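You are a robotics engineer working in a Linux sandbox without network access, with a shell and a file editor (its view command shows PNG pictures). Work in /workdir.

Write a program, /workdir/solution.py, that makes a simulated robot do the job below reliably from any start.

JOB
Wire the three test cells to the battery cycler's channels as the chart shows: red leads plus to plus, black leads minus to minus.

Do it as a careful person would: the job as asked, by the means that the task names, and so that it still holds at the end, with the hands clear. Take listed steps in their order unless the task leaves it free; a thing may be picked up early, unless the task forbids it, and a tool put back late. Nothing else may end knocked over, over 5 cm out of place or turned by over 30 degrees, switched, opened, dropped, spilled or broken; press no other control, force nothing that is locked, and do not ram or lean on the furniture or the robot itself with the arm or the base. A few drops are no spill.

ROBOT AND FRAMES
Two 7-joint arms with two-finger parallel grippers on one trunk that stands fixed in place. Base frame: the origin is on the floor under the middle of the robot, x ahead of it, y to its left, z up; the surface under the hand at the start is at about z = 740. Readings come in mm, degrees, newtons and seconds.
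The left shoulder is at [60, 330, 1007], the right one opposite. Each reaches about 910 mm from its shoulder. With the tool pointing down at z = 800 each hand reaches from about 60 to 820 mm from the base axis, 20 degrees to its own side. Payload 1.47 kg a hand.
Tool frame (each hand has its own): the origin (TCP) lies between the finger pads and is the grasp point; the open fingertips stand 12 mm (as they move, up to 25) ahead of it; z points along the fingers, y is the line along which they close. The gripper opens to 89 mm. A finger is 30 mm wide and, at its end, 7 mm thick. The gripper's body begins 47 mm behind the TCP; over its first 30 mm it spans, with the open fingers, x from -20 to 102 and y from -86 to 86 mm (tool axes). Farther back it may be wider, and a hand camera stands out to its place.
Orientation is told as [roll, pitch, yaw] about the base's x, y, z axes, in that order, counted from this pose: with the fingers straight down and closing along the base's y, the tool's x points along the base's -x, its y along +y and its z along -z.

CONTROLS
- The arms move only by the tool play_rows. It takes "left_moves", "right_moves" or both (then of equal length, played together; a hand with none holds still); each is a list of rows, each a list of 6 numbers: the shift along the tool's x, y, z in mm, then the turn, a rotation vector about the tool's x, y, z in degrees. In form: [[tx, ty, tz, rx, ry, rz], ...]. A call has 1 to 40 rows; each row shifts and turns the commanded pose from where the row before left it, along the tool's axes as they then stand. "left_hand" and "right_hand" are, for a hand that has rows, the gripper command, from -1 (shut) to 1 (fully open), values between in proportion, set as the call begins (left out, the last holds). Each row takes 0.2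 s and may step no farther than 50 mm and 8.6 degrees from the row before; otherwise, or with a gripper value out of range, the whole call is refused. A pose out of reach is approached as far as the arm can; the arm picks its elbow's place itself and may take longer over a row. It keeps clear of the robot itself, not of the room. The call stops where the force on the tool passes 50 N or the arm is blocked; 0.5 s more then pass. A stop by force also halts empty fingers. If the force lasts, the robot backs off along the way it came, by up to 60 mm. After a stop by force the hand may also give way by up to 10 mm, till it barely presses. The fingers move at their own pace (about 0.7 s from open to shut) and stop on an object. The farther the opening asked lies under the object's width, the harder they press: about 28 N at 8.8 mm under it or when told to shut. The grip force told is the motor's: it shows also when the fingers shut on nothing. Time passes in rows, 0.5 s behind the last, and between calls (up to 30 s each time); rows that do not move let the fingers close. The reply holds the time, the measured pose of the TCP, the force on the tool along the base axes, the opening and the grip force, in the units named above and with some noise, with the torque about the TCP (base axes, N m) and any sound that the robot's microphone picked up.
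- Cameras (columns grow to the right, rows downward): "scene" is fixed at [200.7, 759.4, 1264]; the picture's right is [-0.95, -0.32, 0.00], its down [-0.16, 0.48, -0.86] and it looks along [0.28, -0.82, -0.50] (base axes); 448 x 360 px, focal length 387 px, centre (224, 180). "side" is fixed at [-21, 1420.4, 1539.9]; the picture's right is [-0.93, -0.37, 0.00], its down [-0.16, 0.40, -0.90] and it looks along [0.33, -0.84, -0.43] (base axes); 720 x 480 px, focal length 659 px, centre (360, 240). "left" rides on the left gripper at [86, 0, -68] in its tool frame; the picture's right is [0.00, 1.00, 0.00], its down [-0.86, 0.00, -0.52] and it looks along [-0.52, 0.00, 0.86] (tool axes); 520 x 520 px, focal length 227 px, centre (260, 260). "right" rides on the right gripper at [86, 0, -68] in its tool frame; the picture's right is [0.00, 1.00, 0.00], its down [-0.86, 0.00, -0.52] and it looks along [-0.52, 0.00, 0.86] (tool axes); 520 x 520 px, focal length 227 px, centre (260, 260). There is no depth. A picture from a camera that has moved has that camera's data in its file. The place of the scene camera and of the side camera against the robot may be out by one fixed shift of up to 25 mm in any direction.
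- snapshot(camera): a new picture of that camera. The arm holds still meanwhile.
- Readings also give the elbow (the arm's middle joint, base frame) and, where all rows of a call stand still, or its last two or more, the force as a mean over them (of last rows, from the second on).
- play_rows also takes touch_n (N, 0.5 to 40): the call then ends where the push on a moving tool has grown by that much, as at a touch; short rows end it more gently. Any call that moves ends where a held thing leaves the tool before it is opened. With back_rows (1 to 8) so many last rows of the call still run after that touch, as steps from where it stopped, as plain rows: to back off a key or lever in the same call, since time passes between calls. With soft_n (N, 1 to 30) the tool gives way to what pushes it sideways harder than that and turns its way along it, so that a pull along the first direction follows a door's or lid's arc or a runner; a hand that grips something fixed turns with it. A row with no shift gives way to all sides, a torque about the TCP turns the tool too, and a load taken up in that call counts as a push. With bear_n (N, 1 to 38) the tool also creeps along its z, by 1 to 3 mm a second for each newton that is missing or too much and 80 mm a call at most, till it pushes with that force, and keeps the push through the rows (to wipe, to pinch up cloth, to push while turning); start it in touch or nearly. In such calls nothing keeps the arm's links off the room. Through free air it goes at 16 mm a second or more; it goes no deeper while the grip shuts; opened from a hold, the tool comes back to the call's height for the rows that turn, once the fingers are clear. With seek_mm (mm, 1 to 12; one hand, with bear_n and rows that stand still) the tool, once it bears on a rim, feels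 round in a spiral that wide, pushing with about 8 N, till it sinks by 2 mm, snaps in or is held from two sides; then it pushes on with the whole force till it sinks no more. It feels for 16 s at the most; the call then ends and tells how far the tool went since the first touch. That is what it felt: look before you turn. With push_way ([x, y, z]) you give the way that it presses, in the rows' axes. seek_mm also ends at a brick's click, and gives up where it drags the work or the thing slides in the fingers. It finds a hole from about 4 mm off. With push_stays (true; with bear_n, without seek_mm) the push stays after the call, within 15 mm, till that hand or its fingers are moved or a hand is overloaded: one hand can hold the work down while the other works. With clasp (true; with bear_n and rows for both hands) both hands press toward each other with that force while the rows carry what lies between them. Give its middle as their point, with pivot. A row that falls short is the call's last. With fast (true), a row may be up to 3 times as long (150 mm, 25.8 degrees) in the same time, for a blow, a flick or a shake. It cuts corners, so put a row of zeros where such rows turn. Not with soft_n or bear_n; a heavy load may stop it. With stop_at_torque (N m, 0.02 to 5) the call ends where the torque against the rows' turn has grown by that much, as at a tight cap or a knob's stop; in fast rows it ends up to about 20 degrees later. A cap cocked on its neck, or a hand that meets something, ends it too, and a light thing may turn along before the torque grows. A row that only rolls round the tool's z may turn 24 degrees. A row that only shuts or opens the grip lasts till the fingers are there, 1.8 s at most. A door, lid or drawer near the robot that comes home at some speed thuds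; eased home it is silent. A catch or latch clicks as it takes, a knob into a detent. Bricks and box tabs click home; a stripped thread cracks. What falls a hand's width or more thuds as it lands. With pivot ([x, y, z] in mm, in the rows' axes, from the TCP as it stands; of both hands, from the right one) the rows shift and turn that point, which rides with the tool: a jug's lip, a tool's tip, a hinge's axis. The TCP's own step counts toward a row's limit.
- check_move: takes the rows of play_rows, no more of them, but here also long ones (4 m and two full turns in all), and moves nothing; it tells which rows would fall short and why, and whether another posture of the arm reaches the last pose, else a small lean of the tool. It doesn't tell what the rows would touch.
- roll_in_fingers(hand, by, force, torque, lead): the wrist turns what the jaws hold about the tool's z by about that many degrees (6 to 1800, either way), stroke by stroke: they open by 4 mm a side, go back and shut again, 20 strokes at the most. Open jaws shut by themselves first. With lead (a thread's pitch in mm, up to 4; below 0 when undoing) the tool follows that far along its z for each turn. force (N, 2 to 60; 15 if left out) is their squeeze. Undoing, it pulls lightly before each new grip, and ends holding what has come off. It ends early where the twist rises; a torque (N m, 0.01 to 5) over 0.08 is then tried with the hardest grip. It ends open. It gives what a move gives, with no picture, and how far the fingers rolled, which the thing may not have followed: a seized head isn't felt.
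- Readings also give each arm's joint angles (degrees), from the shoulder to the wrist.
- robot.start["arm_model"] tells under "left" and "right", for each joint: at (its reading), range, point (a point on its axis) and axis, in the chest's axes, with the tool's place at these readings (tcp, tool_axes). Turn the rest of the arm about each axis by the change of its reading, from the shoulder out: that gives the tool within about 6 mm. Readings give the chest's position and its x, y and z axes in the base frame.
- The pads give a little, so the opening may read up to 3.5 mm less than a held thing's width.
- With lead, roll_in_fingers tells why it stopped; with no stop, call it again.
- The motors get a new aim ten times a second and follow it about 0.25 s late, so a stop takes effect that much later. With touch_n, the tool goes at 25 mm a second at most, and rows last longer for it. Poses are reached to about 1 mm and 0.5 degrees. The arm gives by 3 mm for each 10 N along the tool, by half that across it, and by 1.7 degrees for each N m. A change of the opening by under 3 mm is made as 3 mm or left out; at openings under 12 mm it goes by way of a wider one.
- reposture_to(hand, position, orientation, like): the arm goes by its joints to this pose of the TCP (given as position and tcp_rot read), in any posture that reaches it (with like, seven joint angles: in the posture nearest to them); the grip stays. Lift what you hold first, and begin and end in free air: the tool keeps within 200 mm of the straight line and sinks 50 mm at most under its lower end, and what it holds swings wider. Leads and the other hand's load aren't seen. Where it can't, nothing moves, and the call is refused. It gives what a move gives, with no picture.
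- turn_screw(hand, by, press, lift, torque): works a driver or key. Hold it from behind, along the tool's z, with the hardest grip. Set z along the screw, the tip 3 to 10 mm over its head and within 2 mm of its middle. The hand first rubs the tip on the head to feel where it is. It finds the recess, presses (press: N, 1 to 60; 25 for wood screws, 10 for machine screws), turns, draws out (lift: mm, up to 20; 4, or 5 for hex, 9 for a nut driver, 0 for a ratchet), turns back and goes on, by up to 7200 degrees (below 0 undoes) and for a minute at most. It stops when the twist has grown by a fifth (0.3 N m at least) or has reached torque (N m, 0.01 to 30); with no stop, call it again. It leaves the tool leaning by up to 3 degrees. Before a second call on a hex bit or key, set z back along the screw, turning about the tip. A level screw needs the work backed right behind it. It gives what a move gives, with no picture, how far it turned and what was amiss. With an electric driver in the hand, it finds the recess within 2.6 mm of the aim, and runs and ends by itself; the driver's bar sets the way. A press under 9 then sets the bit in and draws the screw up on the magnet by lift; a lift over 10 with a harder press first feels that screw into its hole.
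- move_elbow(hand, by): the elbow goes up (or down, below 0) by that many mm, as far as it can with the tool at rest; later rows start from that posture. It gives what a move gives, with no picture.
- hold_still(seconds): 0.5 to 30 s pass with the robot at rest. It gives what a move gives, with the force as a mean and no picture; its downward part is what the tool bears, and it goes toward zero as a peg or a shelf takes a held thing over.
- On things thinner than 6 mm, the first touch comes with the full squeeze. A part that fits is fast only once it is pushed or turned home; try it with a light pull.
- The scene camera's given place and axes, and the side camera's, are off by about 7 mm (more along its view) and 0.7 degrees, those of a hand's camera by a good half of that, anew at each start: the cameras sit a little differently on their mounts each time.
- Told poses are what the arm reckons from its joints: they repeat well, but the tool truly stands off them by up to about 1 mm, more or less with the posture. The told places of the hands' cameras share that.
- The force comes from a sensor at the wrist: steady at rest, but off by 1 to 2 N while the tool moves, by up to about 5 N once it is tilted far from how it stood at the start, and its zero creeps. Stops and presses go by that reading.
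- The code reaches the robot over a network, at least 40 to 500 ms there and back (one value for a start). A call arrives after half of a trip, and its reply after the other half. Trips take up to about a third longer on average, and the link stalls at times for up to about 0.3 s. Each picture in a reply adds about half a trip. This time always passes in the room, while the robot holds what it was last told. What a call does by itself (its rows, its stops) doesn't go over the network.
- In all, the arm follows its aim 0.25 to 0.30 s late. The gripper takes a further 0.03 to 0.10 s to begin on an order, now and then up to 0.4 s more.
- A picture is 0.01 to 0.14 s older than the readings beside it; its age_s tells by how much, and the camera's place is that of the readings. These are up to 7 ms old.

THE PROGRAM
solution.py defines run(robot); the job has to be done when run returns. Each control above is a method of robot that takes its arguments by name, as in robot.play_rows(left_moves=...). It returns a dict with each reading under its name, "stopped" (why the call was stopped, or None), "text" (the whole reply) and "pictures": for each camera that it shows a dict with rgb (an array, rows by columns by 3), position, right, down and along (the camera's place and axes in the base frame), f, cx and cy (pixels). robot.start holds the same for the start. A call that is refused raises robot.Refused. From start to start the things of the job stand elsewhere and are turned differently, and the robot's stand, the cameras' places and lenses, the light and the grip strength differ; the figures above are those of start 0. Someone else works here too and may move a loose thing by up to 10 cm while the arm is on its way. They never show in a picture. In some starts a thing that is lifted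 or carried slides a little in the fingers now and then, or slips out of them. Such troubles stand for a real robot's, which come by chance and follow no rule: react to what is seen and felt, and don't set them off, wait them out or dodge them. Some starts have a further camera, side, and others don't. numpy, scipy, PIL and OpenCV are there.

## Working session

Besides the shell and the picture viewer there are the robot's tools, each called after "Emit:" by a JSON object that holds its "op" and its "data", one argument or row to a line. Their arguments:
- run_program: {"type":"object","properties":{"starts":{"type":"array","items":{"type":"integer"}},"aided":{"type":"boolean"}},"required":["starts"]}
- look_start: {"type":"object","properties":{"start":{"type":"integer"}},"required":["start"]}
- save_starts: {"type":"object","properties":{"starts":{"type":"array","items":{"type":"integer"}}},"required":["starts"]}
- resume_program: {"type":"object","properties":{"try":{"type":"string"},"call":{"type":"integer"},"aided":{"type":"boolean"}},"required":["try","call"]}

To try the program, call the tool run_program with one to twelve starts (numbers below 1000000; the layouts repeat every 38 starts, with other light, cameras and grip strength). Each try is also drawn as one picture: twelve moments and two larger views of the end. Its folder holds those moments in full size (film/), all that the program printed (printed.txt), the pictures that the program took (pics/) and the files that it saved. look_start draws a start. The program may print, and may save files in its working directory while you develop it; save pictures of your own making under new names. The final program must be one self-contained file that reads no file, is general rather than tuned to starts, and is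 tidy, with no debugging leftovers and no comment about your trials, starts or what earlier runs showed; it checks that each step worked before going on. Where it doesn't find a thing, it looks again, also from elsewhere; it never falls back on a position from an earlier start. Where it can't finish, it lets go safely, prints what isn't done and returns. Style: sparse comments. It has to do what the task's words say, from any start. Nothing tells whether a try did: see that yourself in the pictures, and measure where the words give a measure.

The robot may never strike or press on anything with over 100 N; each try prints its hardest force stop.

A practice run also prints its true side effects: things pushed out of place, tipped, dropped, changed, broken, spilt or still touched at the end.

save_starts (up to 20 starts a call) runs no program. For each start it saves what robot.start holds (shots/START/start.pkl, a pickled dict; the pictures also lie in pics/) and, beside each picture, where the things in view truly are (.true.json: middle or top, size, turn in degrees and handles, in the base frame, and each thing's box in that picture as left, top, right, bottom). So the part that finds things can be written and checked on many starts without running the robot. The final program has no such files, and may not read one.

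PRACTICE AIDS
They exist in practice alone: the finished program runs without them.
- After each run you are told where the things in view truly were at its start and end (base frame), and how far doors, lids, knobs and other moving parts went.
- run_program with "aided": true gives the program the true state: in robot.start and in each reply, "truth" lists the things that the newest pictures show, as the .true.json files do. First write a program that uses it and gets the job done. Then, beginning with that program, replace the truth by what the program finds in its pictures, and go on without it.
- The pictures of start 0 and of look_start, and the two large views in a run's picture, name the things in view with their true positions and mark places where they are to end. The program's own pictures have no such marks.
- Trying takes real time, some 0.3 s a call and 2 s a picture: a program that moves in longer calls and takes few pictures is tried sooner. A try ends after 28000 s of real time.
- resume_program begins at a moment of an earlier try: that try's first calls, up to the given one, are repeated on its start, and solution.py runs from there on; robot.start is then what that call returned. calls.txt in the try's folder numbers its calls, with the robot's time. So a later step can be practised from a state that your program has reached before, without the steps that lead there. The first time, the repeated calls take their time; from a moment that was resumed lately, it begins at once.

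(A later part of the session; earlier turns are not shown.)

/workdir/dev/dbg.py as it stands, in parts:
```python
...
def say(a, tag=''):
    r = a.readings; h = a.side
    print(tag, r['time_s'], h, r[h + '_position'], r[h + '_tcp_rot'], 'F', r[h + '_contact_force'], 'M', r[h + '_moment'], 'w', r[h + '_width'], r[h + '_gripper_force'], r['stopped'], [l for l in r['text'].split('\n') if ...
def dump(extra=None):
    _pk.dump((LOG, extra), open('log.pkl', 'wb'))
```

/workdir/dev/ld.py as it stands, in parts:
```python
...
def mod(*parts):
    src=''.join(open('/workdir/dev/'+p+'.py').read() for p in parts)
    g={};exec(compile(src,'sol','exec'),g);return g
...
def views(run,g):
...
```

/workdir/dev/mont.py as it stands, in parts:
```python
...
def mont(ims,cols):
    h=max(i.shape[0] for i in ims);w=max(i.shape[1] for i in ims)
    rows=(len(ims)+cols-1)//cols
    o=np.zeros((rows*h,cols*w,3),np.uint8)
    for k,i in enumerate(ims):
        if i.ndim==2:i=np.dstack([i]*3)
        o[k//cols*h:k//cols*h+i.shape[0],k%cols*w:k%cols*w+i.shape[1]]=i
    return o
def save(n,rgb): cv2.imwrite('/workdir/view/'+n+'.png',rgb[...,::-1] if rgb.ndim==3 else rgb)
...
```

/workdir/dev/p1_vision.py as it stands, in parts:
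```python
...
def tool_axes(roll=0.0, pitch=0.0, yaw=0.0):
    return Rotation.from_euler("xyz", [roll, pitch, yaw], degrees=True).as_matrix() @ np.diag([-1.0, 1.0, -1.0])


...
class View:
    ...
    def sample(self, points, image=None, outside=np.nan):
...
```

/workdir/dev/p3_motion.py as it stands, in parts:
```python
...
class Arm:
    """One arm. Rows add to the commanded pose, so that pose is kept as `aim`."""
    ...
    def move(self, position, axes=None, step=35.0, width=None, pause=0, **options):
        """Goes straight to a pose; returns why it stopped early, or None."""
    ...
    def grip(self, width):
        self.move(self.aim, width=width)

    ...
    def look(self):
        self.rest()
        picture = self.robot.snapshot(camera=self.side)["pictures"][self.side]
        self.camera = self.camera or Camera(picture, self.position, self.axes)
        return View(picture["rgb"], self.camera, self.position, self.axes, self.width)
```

View /workdir/view/a.png

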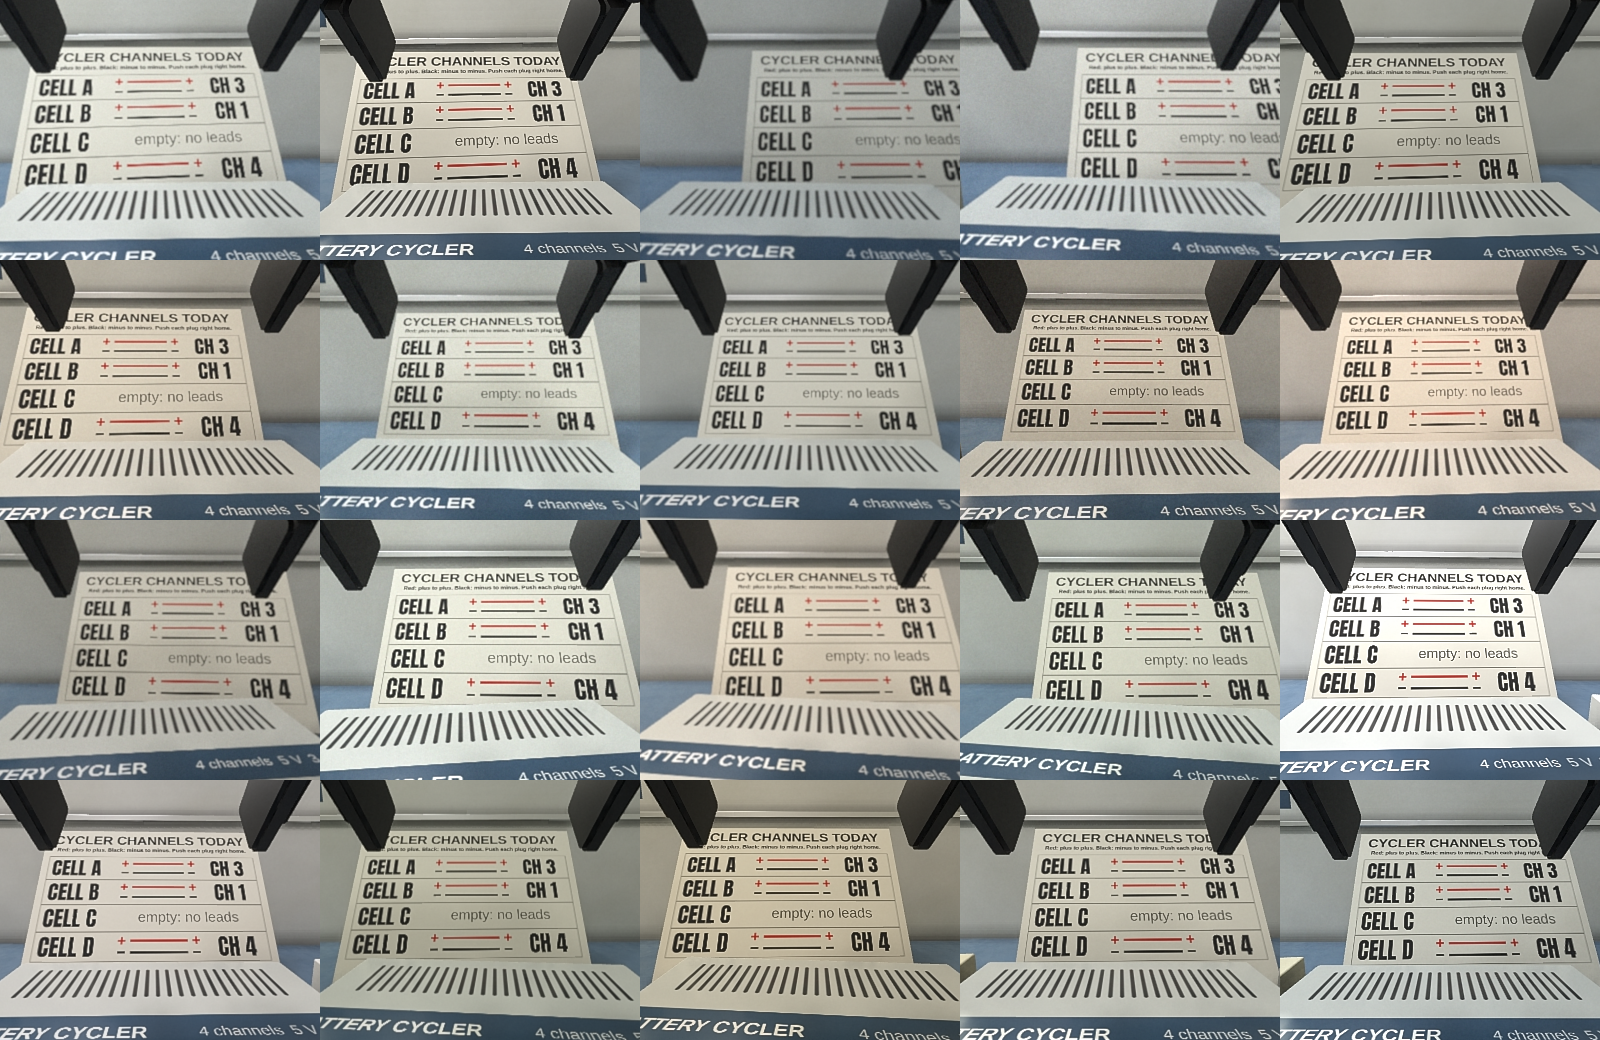

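```bash
cd /workdir; ls; ls dev runs; cat dev/p1_vision.py
```

```text
dev
pics
runs
shots
solution.py
start0
view
dev:
base.py
cal0.py
cal1.py
dbg.py
e1.py
e2.py
e3.py
ld.py
mont.py
p1_vision.py
p3_motion.py
show.py
t1.py
t2.py

runs:
002_start0
003_start0
003_start1
003_start5
004_start0
005_start0
006_start0
007_start10
007_start11
007_start12
007_start14
007_start15
007_start17
007_start19
007_start2
007_start4
007_start8
"""Wires the test cells to the cycler's channels as the chart shows.

Lengths are in mm, angles in degrees, forces in N; places are in the base frame.
"""
import itertools

import cv2
import numpy as np
from scipy import ndimage
from scipy.optimize import least_squares, linear_sum_assignment
from scipy.spatial.transform import Rotation

UP = np.array([0.0, 0.0, 1.0])
TABLE_Z = 740.0
SOCKET_Z = 790.0
SOCKET_PITCH = 38.0
DISC_RADIUS = 9.4
RED, BLACK = "red", "black"


def heading(yaw):
    return np.array([np.cos(np.radians(yaw)), np.sin(np.radians(yaw)), 0.0])


def yaw_of(vector):
    return float(np.degrees(np.arctan2(vector[1], vector[0])))


def wrap(angle):
    return (angle + 180.0) % 360.0 - 180.0


def tool_axes(roll=0.0, pitch=0.0, yaw=0.0):
    return Rotation.from_euler("xyz", [roll, pitch, yaw], degrees=True).as_matrix() @ np.diag([-1.0, 1.0, -1.0])


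def turned(rotation_vector):
    return Rotation.from_rotvec(rotation_vector, degrees=True).as_matrix()


def redness(rgb):
    return (rgb[..., 0] - rgb[..., 1:].max(-1)) / (rgb.max(-1) + 10.0)


class Camera:
    """Where a hand's camera sits in the tool frame: as told, plus a measured correction."""

    def __init__(self, picture, position, axes):
        self.offset = axes.T @ (picture["position"] - position)
        told = axes.T @ np.column_stack([picture["right"], picture["down"], picture["along"]])
        self.axes = Rotation.from_matrix(told).as_matrix()
        self.f = picture["f"]
        self.centre = np.array([picture["cx"], picture["cy"]]) - 0.5
        self.correction = np.zeros(6)

    def mount(self):
        return self.offset + self.axes @ self.correction[:3], self.axes @ turned(self.correction[3:])


class View:
    """A hand camera's picture, with the tool's pose and opening when it was taken."""

    def __init__(self, rgb, camera, position, axes, width):
        self.rgb = np.asarray(rgb, np.float32)
        self.camera, self.position, self.axes, self.width = camera, position, axes, width

    def eye(self):
        offset, axes = self.camera.mount()
        return self.position + self.axes @ offset, self.axes @ axes

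    def project(self, points):
        origin, axes = self.eye()
        local = (np.asarray(points) - origin) @ axes
        return self.camera.f * local[..., :2] / np.maximum(local[..., 2:], 1e-3) + self.camera.centre

    def sample(self, points, image=None, outside=np.nan):
        image = self.rgb if image is None else image
        uv = np.clip(self.project(points), -9.0, 9999.0).astype(np.float32)
        flat = uv.reshape(-1, 2)
        padded = np.pad(flat, ((0, -len(flat) % 1024), (0, 0))).reshape(-1, 1024, 2)
        values = cv2.remap(image, padded, None, cv2.INTER_LINEAR, borderValue=(outside,) * 4)
        return values.reshape(-1, *image.shape[2:])[:len(flat)].reshape(uv.shape[:-1] + image.shape[2:])


# ---------------------------------------------------------------- sockets

class Panel:
    """A box's row of sockets: plus, minus, plus, ... from the left; yaw points into the box."""

    def __init__(self, count, pose):
        self.count, self.pose = count, np.array(pose, float)

    @property
    def yaw(self):
        return self.pose[3]

    def point(self, right, up=0.0, out=0.0):
        right, up, out = (np.asarray(a, float)[..., None] for a in (right, up, out))
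        return self.pose[:3] + right * heading(self.yaw - 90) + up * UP - out * heading(self.yaw)

    def offset(self, index):
        return (index - (self.count - 1) / 2) * SOCKET_PITCH

    def socket(self, index):
        return self.point(self.offset(index))


def disc_scores(view, centres, yaw):
    """How much each place looks like the middle of a red, and of a black, disc on a light face."""
    turn = np.radians([0, 50, 130, 180, 225, 270, 315])
    ring = np.cos(turn)[:, None] * heading(yaw - 90) + np.sin(turn)[:, None] * UP
    inner = view.sample(centres[..., None, :] + 0.65 * DISC_RADIUS * ring)
    outer = view.sample(centres[..., None, :] + 1.4 * DISC_RADIUS * ring)
    contrast = (outer[..., 1] - inner[..., 1]) / (outer[..., 1].mean(-1, keepdims=True) + 10.0)
    score = np.nan_to_num((contrast.mean(-1) + contrast.min(-1)) / 2).clip(0)
    red = np.nan_to_num(redness(inner).mean(-1) / 0.3).clip(0, 1)
    return score * red, score * (1 - red)


def find_panels(view):
    """The left holder, the cycler and the right holder, or None unless all three show."""
    step, corner = 2.0, np.array([400.0, -650.0])
    xs, ys = np.meshgrid(np.arange(corner[0], 850, step), np.arange(corner[1], 650, step), indexing="ij")
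    maps = disc_scores(view, np.dstack([xs, ys, np.full_like(xs, SOCKET_Z)]), 0.0)
    maps = [ndimage.grey_dilation(m, size=3) for m in maps]
    peaks = np.argwhere((maps[0] == ndimage.maximum_filter(maps[0], 9)) & (maps[0] > 0.15))
    seeds = peaks[np.argsort(-maps[0][tuple(peaks.T)])[:400]] * step + corner
    panels = []
    for count in (8, 4, 4):
        best = (0.0, None)
        for yaw, scale, first in itertools.product(range(-36, 37, 2), (0.96, 0.98, 1.0, 1.02, 1.04), (0, 2)):
            along = (np.arange(count) - first) * SOCKET_PITCH * scale
            places = seeds[:, None] + along[:, None] * heading(yaw - 90)[:2]
            cells = ((places - corner) / step).T
            score = np.mean([ndimage.map_coordinates(maps[i % 2], cells[:, i], order=1) for i in range(count)], 0)
            if len(score) and score.max() > best[0]:
                best = (score.max(), [*places[score.argmax()].mean(0), SOCKET_Z, yaw])
        if best[0] < 0.25:
            return None
        panels.append(Panel(count, best[1]))
        across = (np.dstack([xs, ys]) - panels[-1].pose[:2]) @ heading(panels[-1].yaw - 90)[:2]
        for m in maps:
            m[np.abs(across) < (count + 1) * SOCKET_PITCH / 2] = 0
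    panels.sort(key=lambda p: -p.pose[1])
    return panels if panels[1].count == 8 else None


def measure_socket(view, panel, index, reach):
    """The pixel of a socket's middle, from its disc's rim, or None if too little of it shows."""
    centre = np.array([panel.offset(index), 0.0])
    sight = view.eye()[0] - panel.socket(index)
    distance = np.linalg.norm(sight)
    if distance > 480 or -sight @ heading(panel.yaw) < 0.35 * distance:
        return None
    if reach > 2:
        right, up = np.meshgrid(*[np.arange(-reach, reach + 0.1, 1.0)] * 2)
        score = disc_scores(view, panel.point(centre[0] + right, up), panel.yaw)[index % 2]
        score = cv2.GaussianBlur(score, (0, 0), 1.5)
        if score.max() < 0.2:
            return None
        centre += [right.flat[score.argmax()], up.flat[score.argmax()]]
    turn = np.linspace(0, 2 * np.pi, 48, endpoint=False)
    rays = np.column_stack([np.cos(turn), np.sin(turn)])
    radii = DISC_RADIUS + np.arange(-3.5, 3.51, 0.25)
    for _ in range(3):
        spots = centre + rays[:, None] * radii[:, None]
        colours = view.sample(panel.point(spots[..., 0], spots[..., 1]))
        green = colours[..., 1]
        inner, outer = green[:, :5].mean(1), green[:, -5:].mean(1)
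        light = np.percentile(np.nan_to_num(outer), 75)
        good = (outer > 0.8 * light) & (inner < 0.7 * outer)
        good &= (redness(colours[:, :5]).mean(1) > 0.2) == (index % 2 == 0)
        if good.sum() < 28:
            return None
        share = (outer[good, None] - green[good]) / (outer - inner)[good, None]
        rim = radii[0] - 0.125 + 0.25 * share.sum(1) - DISC_RADIUS
        design = np.column_stack([rays[good], np.ones(good.sum())])
        keep = np.ones(len(rim), bool)
        for limit in (1.5, 0.8, 0.5):
            fit = np.linalg.lstsq(design[keep], rim[keep], rcond=None)[0]
            keep = np.abs(rim - design @ fit) < limit
            if keep.sum() < 26:
                return None
        centre = centre + fit[:2]
    if abs(fit[2]) > 1.2:
        return None
    return view.project(panel.point(*centre))


def socket_sightings(views, panels, reach):
    sightings = []
    for view, panel in itertools.product(views, panels):
        found = {i: measure_socket(view, panel, i, reach) for i in range(panel.count)}
        found = {i: uv for i, uv in found.items() if uv is not None}
        if found:
            sightings.append((view, panel, np.array(list(found)), np.array(list(found.values()))))
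    return sightings


def calibrate(camera, views, panels):
    """Fits the camera's mount and the panels to the sockets seen; returns the median miss in pixels."""
    prior = np.concatenate([np.zeros(6)] + [p.pose for p in panels])
    spread = np.array([5, 5, 10, 0.5, 0.5, 0.5] + [30, 30, 1, 10] * len(panels))

    def misses(x):
        camera.correction = x[:6].copy()
        for k, panel in enumerate(panels):
            panel.pose = x[6 + 4 * k:10 + 4 * k].copy()
        pixels = [(view.project(panel.socket(i)) - uv).ravel() for view, panel, i, uv in sightings]
        return np.concatenate(pixels + [0.15 * (x - prior) / spread])

    x = prior.copy()
    x[:6] = camera.correction
    for reach in (16, 8, 0):
        sightings = socket_sightings(views, panels, reach)
        if sum(len(s[2]) for s in sightings) < 12:
            return np.inf
        x = least_squares(misses, x, loss="soft_l1", f_scale=0.3, x_scale=spread).x
        left = misses(x)[:-len(x)]
    return float(np.median(np.abs(left)))
```

```bash
cd /workdir; cat dev/p3_motion.py dev/dbg.py dev/e3.py dev/mont.py dev/show.py dev/ld.py
```

```text
# ---------------------------------------------------------------- arms

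class Trouble(Exception):
    """A step didn't work."""


class Arm:
    """One arm. Rows add to the commanded pose, so that pose is kept as `aim`."""

    def __init__(self, robot, side, readings):
        self.robot, self.side, self.readings = robot, side, readings
        self.sign = 1 if side == "left" else -1
        self.camera = None
        self.aim, self.aim_axes = self.position, self.axes

    def read(self, name):
        return np.array(self.readings[f"{self.side}_{name}"], float)

    @property
    def position(self):
        return self.read("position")

    @property
    def axes(self):
        return tool_axes(*self.read("tcp_rot"))

    @property
    def width(self):
        return float(self.read("width"))

    def move(self, position, axes=None, step=35.0, width=None, pause=0, **options):
        """Goes straight to a pose; returns why it stopped early, or None."""
        position = np.array(position, float)
        axes = self.aim_axes if axes is None else axes
        start, start_axes = self.aim, self.aim_axes
        way = position - start
        turn = Rotation.from_matrix(start_axes.T @ axes).as_rotvec(degrees=True)
        count = min(int(max(np.linalg.norm(way) / step, np.linalg.norm(turn) / 6.0)) + 1, 40 - pause)
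        rows = [np.r_[(start_axes @ turned(turn * i / count)).T @ way, turn] / count for i in range(count)]
        options[f"{self.side}_moves"] = [row.tolist() for row in rows] + [[0.0] * 6] * pause
        if width is not None:
            options[f"{self.side}_hand"] = float(np.clip(width / 44.5 - 1, -1, 1))
        self.readings.update(self.robot.play_rows(**options))
        self.aim, self.aim_axes = position, axes
        if self.readings["stopped"]:
            share = np.clip((self.position - start) @ way / max(way @ way, 1e-6), 0, 1)
            self.aim, self.aim_axes = start + share * way, start_axes @ turned(turn * share)
        return self.readings["stopped"]

    def grip(self, width):
        self.move(self.aim, width=width)

    def rest(self):
        self.readings.update(self.robot.hold_still(seconds=0.5))
        return self.read("contact_force")

    def look(self):
        self.rest()
        picture = self.robot.snapshot(camera=self.side)["pictures"][self.side]
        self.camera = self.camera or Camera(picture, self.position, self.axes)
        return View(picture["rgb"], self.camera, self.position, self.axes, self.width)

# ---- development hooks
import pickle as _pk, copy as _copy
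np.set_printoptions(precision=2, suppress=True, linewidth=200)
LOG = []
_look = Arm.look
def _look2(self, *a, **k):
    v = _look(self, *a, **k)
    LOG.append(dict(side=self.side, rgb=v.rgb.astype(np.uint8), position=v.position, axes=v.axes, width=v.width, cam=self.camera.__dict__, t=self.readings['time_s'], truth=self.readings.get('truth'), tag=getattr(self, 'tag', '')))
    print('   [pic %d %s t=%.0f]' % (len(LOG) - 1, self.side, self.readings['time_s']))
    return v
Arm.look = _look2
def say(a, tag=''):
    r = a.readings; h = a.side
    print(tag, r['time_s'], h, r[h + '_position'], r[h + '_tcp_rot'], 'F', r[h + '_contact_force'], 'M', r[h + '_moment'], 'w', r[h + '_width'], r[h + '_gripper_force'], r['stopped'], [l for l in r['text'].split('\n') if not l.startswith(('left_', 'right_', 'chest', 'time_s')) and 'allow a turn' not in l])
def dump(extra=None):
    _pk.dump((LOG, extra), open('log.pkl', 'wb'))
def run(robot):
    rd = dict(robot.start)
    L, R = Arm(robot, 'left', rd), Arm(robot, 'right', rd)
    out = {}
    P = None
    for a, o in ((L, R), (R, L)):
        o.move([380, o.sign * 400, 1020], tool_axes())
        a.tag = 'over'
        a.move([380, 0, 1040], tool_axes(0, -15, 0))
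        v = a.look()
        P = find_panels(v)
        print([p.pose for p in P])
        V = [v]
        m = (P[0 if a.sign > 0 else 2].pose[:3] + P[1].pose[:3]) / 2
        a.tag = 'cal'
        for (dx, dy, dz), rpy in [((-110, 0, 90), (0, -30, 0)), ((-90, 60, 70), (0, -10, -25)), ((-90, -60, 70), (0, -10, 25)), ((-70, 0, 75), (20, 0, 0)), ((-70, 0, 75), (-20, 0, 0))]:
            a.move(m + [dx, dy, dz], tool_axes(*rpy)); V.append(a.look())
        print('CAL', calibrate(a.camera, V, P), a.camera.correction, [p.pose for p in P], len(sum([list(s[2]) for s in socket_sightings(V, P, 0)], [])))
        out[a.side] = [p.pose for p in P]
        c = P[1].pose
        a.tag = 'chart'
        a.move([c[0] + 20, c[1], 960], tool_axes(0, -50, 0)); a.look()
        a.tag = 'zone'
        for y in (0, 270):
            a.move([c[0] - 130, c[1] + a.sign * y, 930], tool_axes()); a.look()
    dump(out)
import sys,pickle,numpy as np,cv2
def load(s): return pickle.load(open(f'/workdir/shots/{s}/start.pkl','rb'))
def mont(ims,cols):
    h=max(i.shape[0] for i in ims);w=max(i.shape[1] for i in ims)
    rows=(len(ims)+cols-1)//cols
    o=np.zeros((rows*h,cols*w,3),np.uint8)
    for k,i in enumerate(ims):
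        if i.ndim==2:i=np.dstack([i]*3)
        o[k//cols*h:k//cols*h+i.shape[0],k%cols*w:k%cols*w+i.shape[1]]=i
    return o
def save(n,rgb): cv2.imwrite('/workdir/view/'+n+'.png',rgb[...,::-1] if rgb.ndim==3 else rgb)
def ortho(p,z,x0=150,x1=700,y0=-500,y1=500,s=1.0):
    X,Y=np.meshgrid(np.arange(x1,x0,-1/s),np.arange(y1,y0,-1/s),indexing='ij')
    D=np.dstack([X,Y,np.full_like(X,z)])-p['position']
    a=D@p['along'];u=p['cx']+p['f']*(D@p['right'])/a-.5;v=p['cy']+p['f']*(D@p['down'])/a-.5
    return cv2.remap(p['rgb'],u.astype(np.float32),v.astype(np.float32),cv2.INTER_CUBIC)
import sys;sys.path.insert(0,'/workdir/dev')
from mont import *
# show.py run cols scale idx...
L,ex=pickle.load(open('/workdir/runs/'+sys.argv[1]+'/log.pkl','rb'))
cols=int(sys.argv[2]);sc=float(sys.argv[3])
idx=[]
for a in sys.argv[4:]:
    if '-' in a: idx+=range(int(a.split('-')[0]),min(len(L),int(a.split('-')[1])+1))
    else: idx.append(int(a))
ims=[]
for i in idx:
    im=cv2.resize(L[i]['rgb'][::-1,::-1],None,fx=sc,fy=sc,interpolation=cv2.INTER_CUBIC if sc>1 else cv2.INTER_AREA)
    cv2.putText(im,f"{i} {L[i]['side'][0]} {L[i].get('tag','')}",(4,16),0,.55,(255,255,0),2)
    ims.append(im)
save('a',mont(ims,cols))
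import sys;sys.path.insert(0,'/workdir/dev')
from mont import *
import importlib.util,time
def mod(*parts):
    src=''.join(open('/workdir/dev/'+p+'.py').read() for p in parts)
    g={};exec(compile(src,'sol','exec'),g);return g
np.set_printoptions(precision=2,suppress=True,linewidth=200)
def views(run,g):
    L,ex=pickle.load(open('/workdir/runs/'+run+'/log.pkl','rb'))
    out=[];cams={}
    for l in L:
        if l['side'] not in cams:
            c=g['Camera'].__new__(g['Camera']);c.__dict__.update(l['cam']);cams[l['side']]=c
        v=g['View'](l['rgb'],cams[l['side']],l['position'],l['axes'],l['width']);v.l=l
        out.append(v)
    return out,ex
```

View /workdir/start0/pics/000_scene.png

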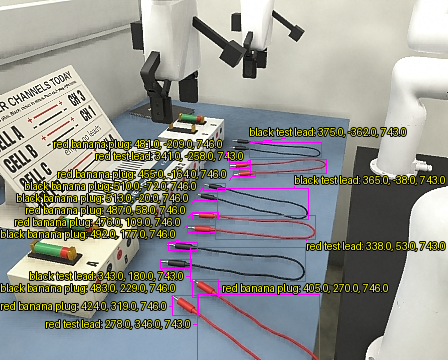

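```bash
cd /workdir; python3 dev/show.py 007_start8 3 1 0 6 7 8 16 17; cp view/a.png view/b.png; python3 dev/show.py 007_start12 3 1 0 6 7 8 16 17; cat runs/007_start8/calls.txt | head -20; ls runs/007_start8
```

```text
1 2.4 s play_rows
2 4.1 s play_rows
3 5.3 s hold_still
4 5.4 s snapshot
5 8.2 s play_rows
6 9.3 s hold_still
7 9.5 s snapshot
8 12.5 s play_rows
9 13.7 s hold_still
10 13.8 s snapshot
11 16.6 s play_rows
12 17.7 s hold_still
13 17.9 s snapshot
14 19.8 s play_rows
15 21.0 s hold_still
16 21.1 s snapshot
17 23.3 s play_rows
18 24.4 s hold_still
19 24.6 s snapshot
20 27.9 s play_rows
calls.txt
film
film.png
log.pkl
pics
printed.txt
solution.py
```

View /workdir/view/b.png

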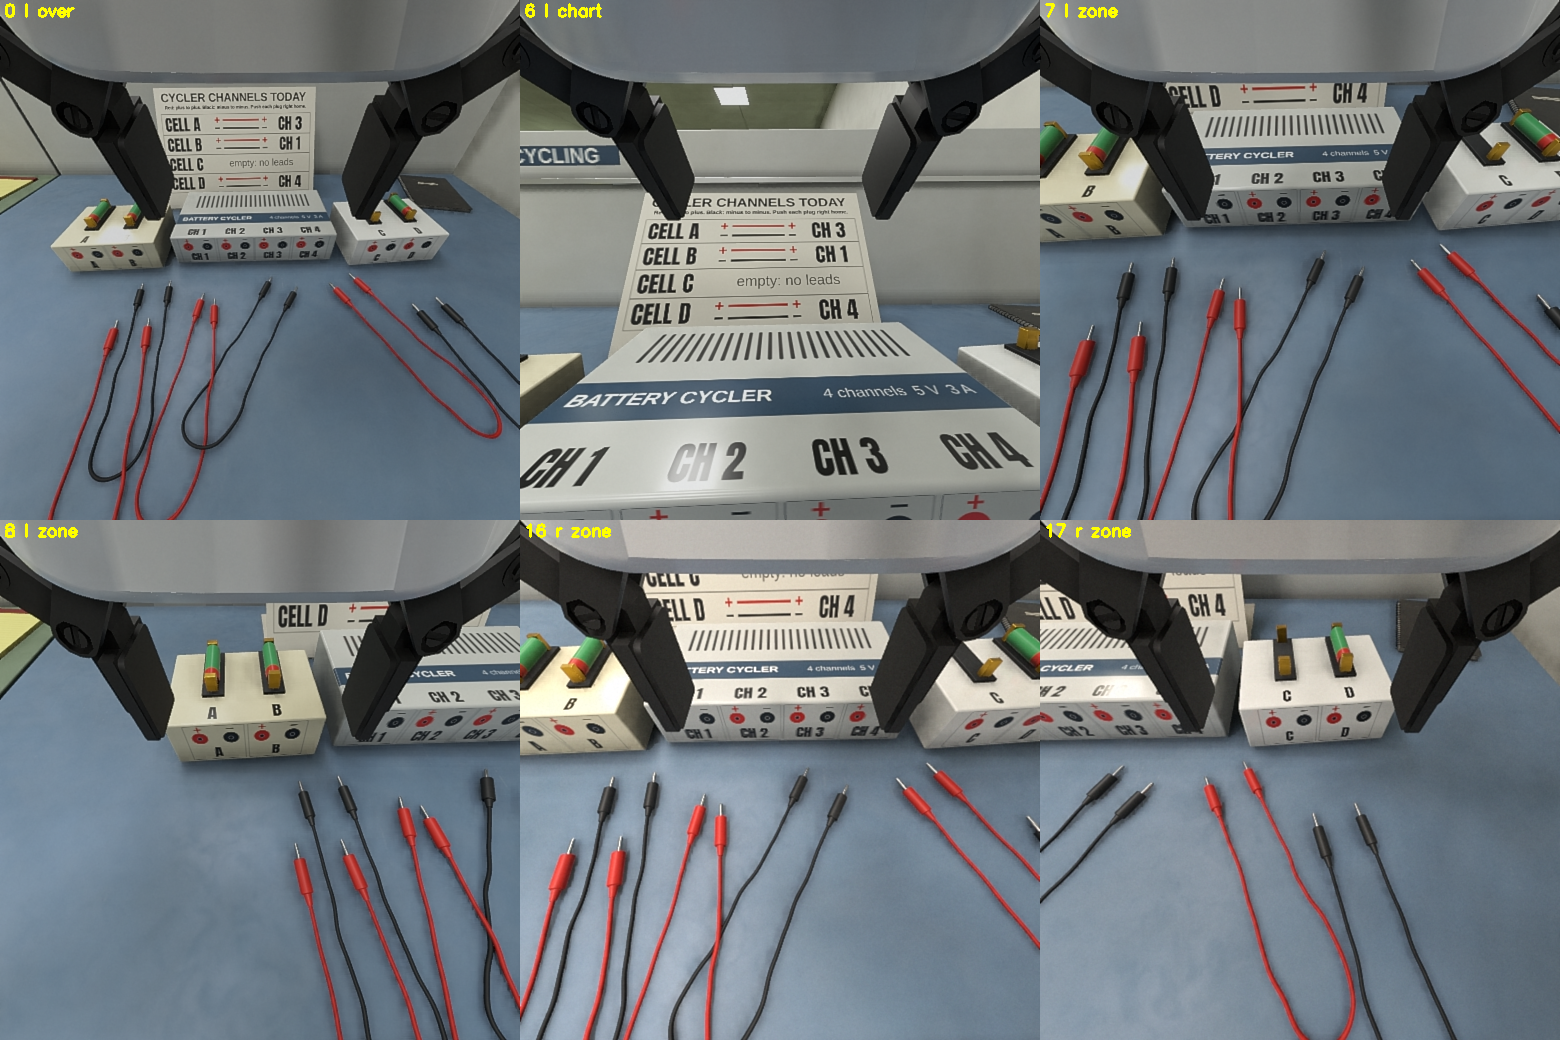

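View /workdir/view/a.png

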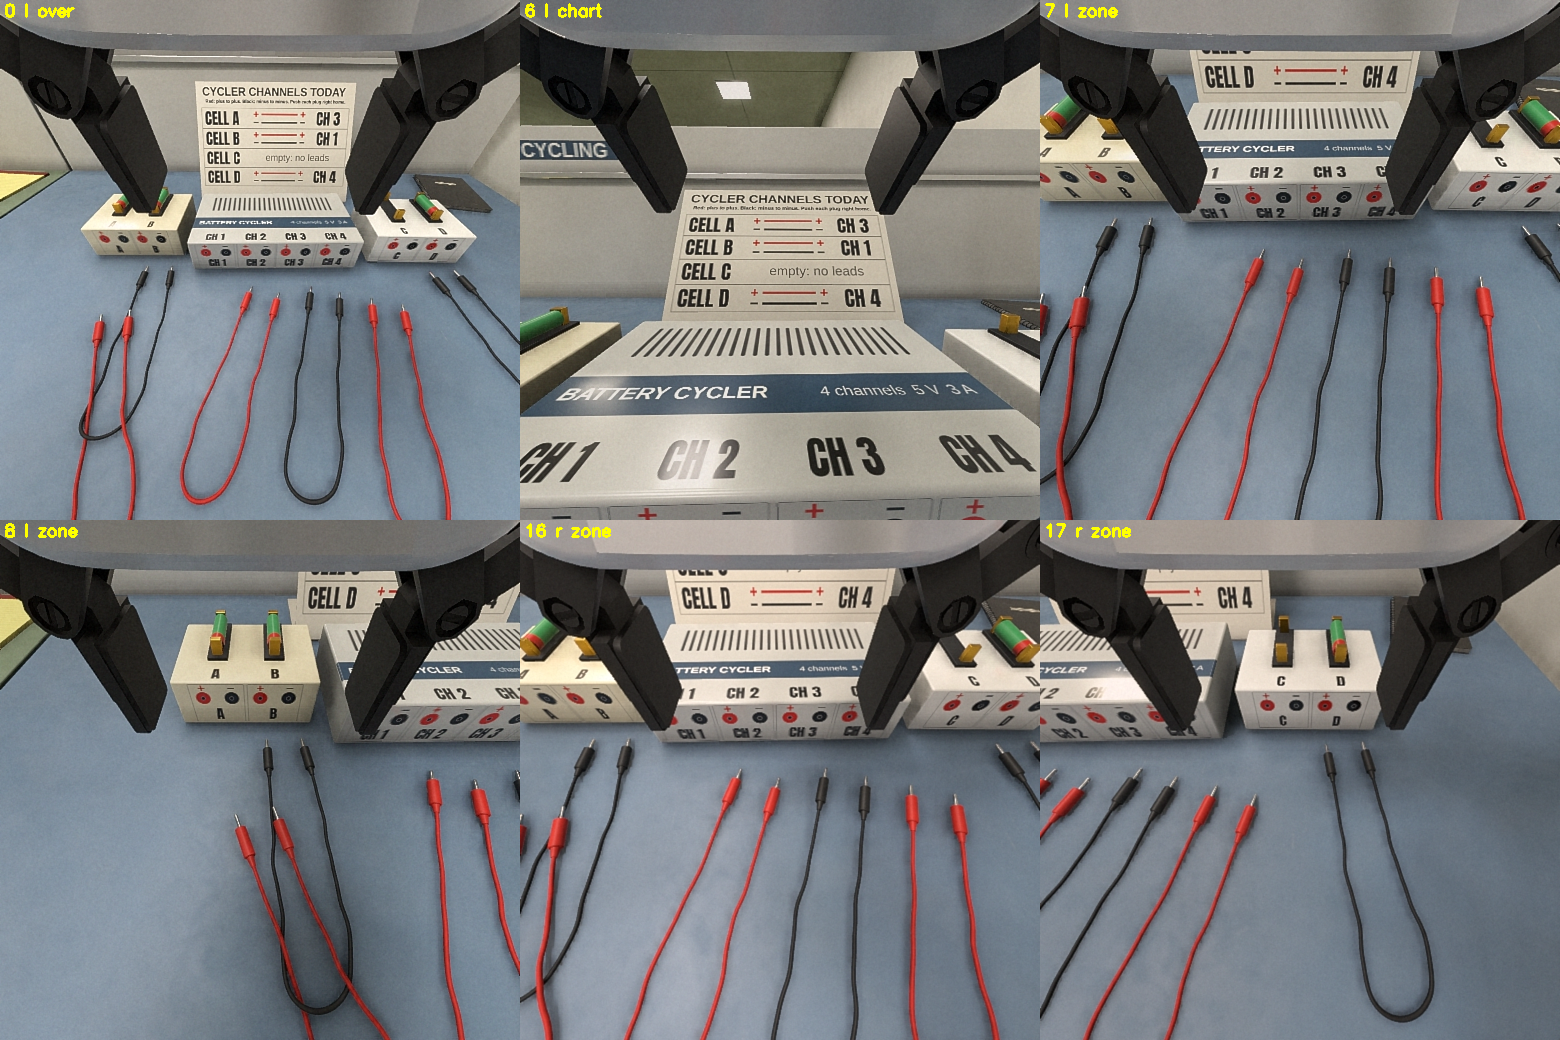

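```bash
cd /workdir; cat > dev/e4.py <<'E'
def run(robot):
    rd = dict(robot.start)
    L, R = Arm(robot, 'left', rd), Arm(robot, 'right', rd)
    L.move([480, 150, 1000], tool_axes(0,0,0), width=24); say(L)
    out=[]
    for yaw in (0, 45, 90):
        L.move([480,150,1000], tool_axes(0,0,yaw)); say(L)
        R.move([400,-60,980], tool_axes(0,-55,75)); say(R)
        R.look(); out.append((L.position,L.axes,L.width))
    R.move([400,-250,1000], tool_axes(0,0,0))
    L.move([480,150,1000], tool_axes(0,0,0)); L.look()
    L.grip(13); L.look()
    dump(out)
E
cat dev/p1_vision.py dev/p3_motion.py dev/dbg.py dev/e4.py > solution.py
```

```text
(no output)
```

Emit:
{"op": "run_program", "data": {
  "starts": [0]
}}

```text
start 0: the program ran to its end; ended at 30 s after 20 calls; force stops 0; side effects: none; picture: runs/008_start0/film.png
truly, at the start (base frame, mm): red test lead middle [278.0, 346.0, 743.0]; red banana plug middle [424.0, 319.0, 746.0], turned -111.0 degrees; red banana plug middle [405.0, 270.0, 746.0], turned -111.0 degrees; black test lead middle [343.0, 180.0, 743.0]; black banana plug middle [483.0, 229.0, 746.0], turned -81.0 degrees; black banana plug middle [492.0, 177.0, 746.0], turned -81.0 degrees; red test lead middle [338.0, 53.0, 743.0]; red banana plug middle [476.0, 109.0, 746.0], turned -78.0 degrees; red banana plug middle [487.0, 58.0, 746.0], turned -78.0 degrees; black test lead middle [365.0, -38.0, 743.0]; black banana plug middle [513.0, -20.0, 746.0], turned -93.0 degrees; black banana plug middle [510.0, -72.0, 746.0], turned -93.0 degrees; red test lead middle [341.0, -258.0, 743.0]; red banana plug middle [455.0, -164.0, 746.0], turned -61.0 degrees; red banana plug middle [481.0, -209.0, 746.0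], turned -61.0 degrees; black test lead middle [375.0, -362.0, 743.0]
truly, at the end (base frame, mm): red test lead middle [278.0, 346.0, 743.0]; red banana plug middle [424.0, 319.0, 746.0], turned -111.0 degrees; red banana plug middle [405.0, 270.0, 746.0], turned -111.0 degrees; black test lead middle [343.0, 180.0, 743.0]; black banana plug middle [483.0, 229.0, 746.0], turned -81.0 degrees; black banana plug middle [492.0, 177.0, 746.0], turned -81.0 degrees; red test lead middle [338.0, 53.0, 743.0]; red banana plug middle [476.0, 109.0, 746.0], turned -78.0 degrees; red banana plug middle [487.0, 58.0, 746.0], turned -78.0 degrees; black test lead middle [365.0, -38.0, 743.0]; black banana plug middle [513.0, -20.0, 746.0], turned -93.0 degrees; black banana plug middle [510.0, -72.0, 746.0], turned -93.0 degrees; red test lead middle [341.0, -258.0, 743.0]; red banana plug middle [455.0, -164.0, 746.0], turned -61.0 degrees; red banana plug middle [481.0, -209.0, 746.0], turned -61.0 degrees; black test lead middle [375.0, -362.0, 743.0]
 1.3 left [479.4, 150.3, 999.3] [0.2, 0.4, -0.1] F [0.1, -0.2, -0.2] M [0.03, 0.02, 0.0] w 23.7 0.0 None []
 2.2 left [479.3, 150.3, 999.6] [0.1, 0.2, -0.1] F [0.1, -0.3, -0.2] M [0.03, 0.01, 0.0] w 23.7 0.0 None []
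 6.4 right [399.3, -61.2, 981.9] [1.5, -54.0, 71.9] F [-0.2, 0.1, -0.4] M [0.06, -0.01, -0.04] w 88.9 0.1 None []
   [pic 0 right t=8]
 10.3 left [479.8, 150.2, 999.8] [0.1, 0.2, 45.0] F [0.2, -0.2, 0.0] M [0.02, 0.03, 0.0] w 23.7 0.2 None []
 11.3 right [399.5, -61.6, 982.0] [1.5, -53.7, 71.9] F [0.2, -0.1, -0.3] M [0.06, 0.02, 0.01] w 88.9 0.1 None []
   [pic 1 right t=12]
 15.2 left [479.7, 149.8, 1000.3] [0.2, 0.2, 90.0] F [0.2, -0.1, -0.3] M [0.02, 0.02, -0.01] w 23.9 0.2 None []
 16.1 right [399.5, -61.6, 982.0] [1.5, -53.7, 71.9] F [0.1, 0.0, -0.3] M [0.06, 0.01, 0.01] w 88.9 0.1 None []
   [pic 2 right t=17]
   [pic 3 left t=27]
   [pic 4 left t=29]
```

```bash
cd /workdir; python3 dev/show.py 008_start0 3 1 0-4
```

```text
(no output)
```

View /workdir/view/a.png

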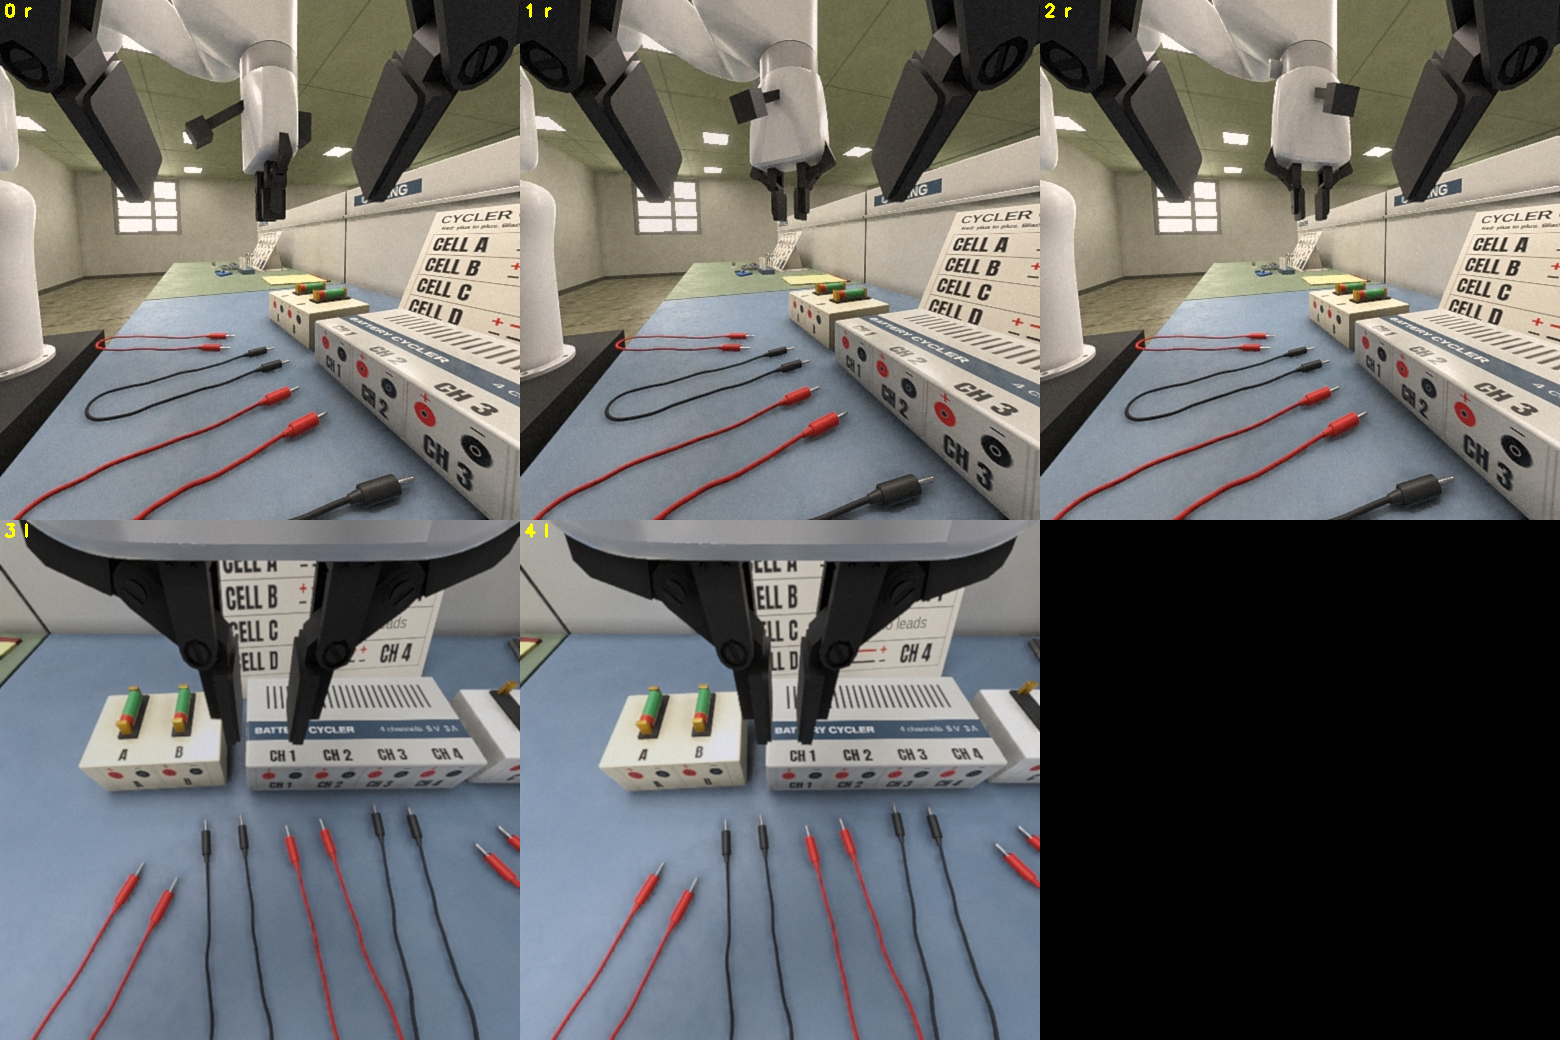

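```bash
cd /workdir; cat > dev/t3.py <<'E'
import sys;sys.path.insert(0,'/workdir/dev')
from ld import *
g=mod('p1_vision');V,ex=views('008_start0',g)
ims=[]
for v,(p,A,w),ax in ((V[0],ex[0],0),(V[2],ex[2],1)):
    s=3
    zz,aa=np.meshgrid(np.arange(-190,50,1/s),np.arange(-120,120,1/s),indexing='ij')
    P=p+zz[...,None]*A[:,2]+aa[...,None]*A[:,ax]
    im=np.nan_to_num(v.sample(P)*1.3).clip(0,255).astype(np.uint8).copy()
    for k in range(-180,50,20):
        cv2.line(im,(0,(k+190)*s),(720,(k+190)*s),(255,255,0) if k==0 else (0,160,160),1);cv2.putText(im,str(k),(0,(k+190)*s),0,.4,(255,0,0))
    for k in range(-120,120,20):
        cv2.line(im,((k+120)*s,0),((k+120)*s,720),(255,255,0) if k==0 else (0,160,160),1);cv2.putText(im,str(k),((k+120)*s,10),0,.4,(255,0,0))
    ims.append(im)
save('a',mont(ims,2))
E
python3 dev/t3.py
```

```text
(no output)
```

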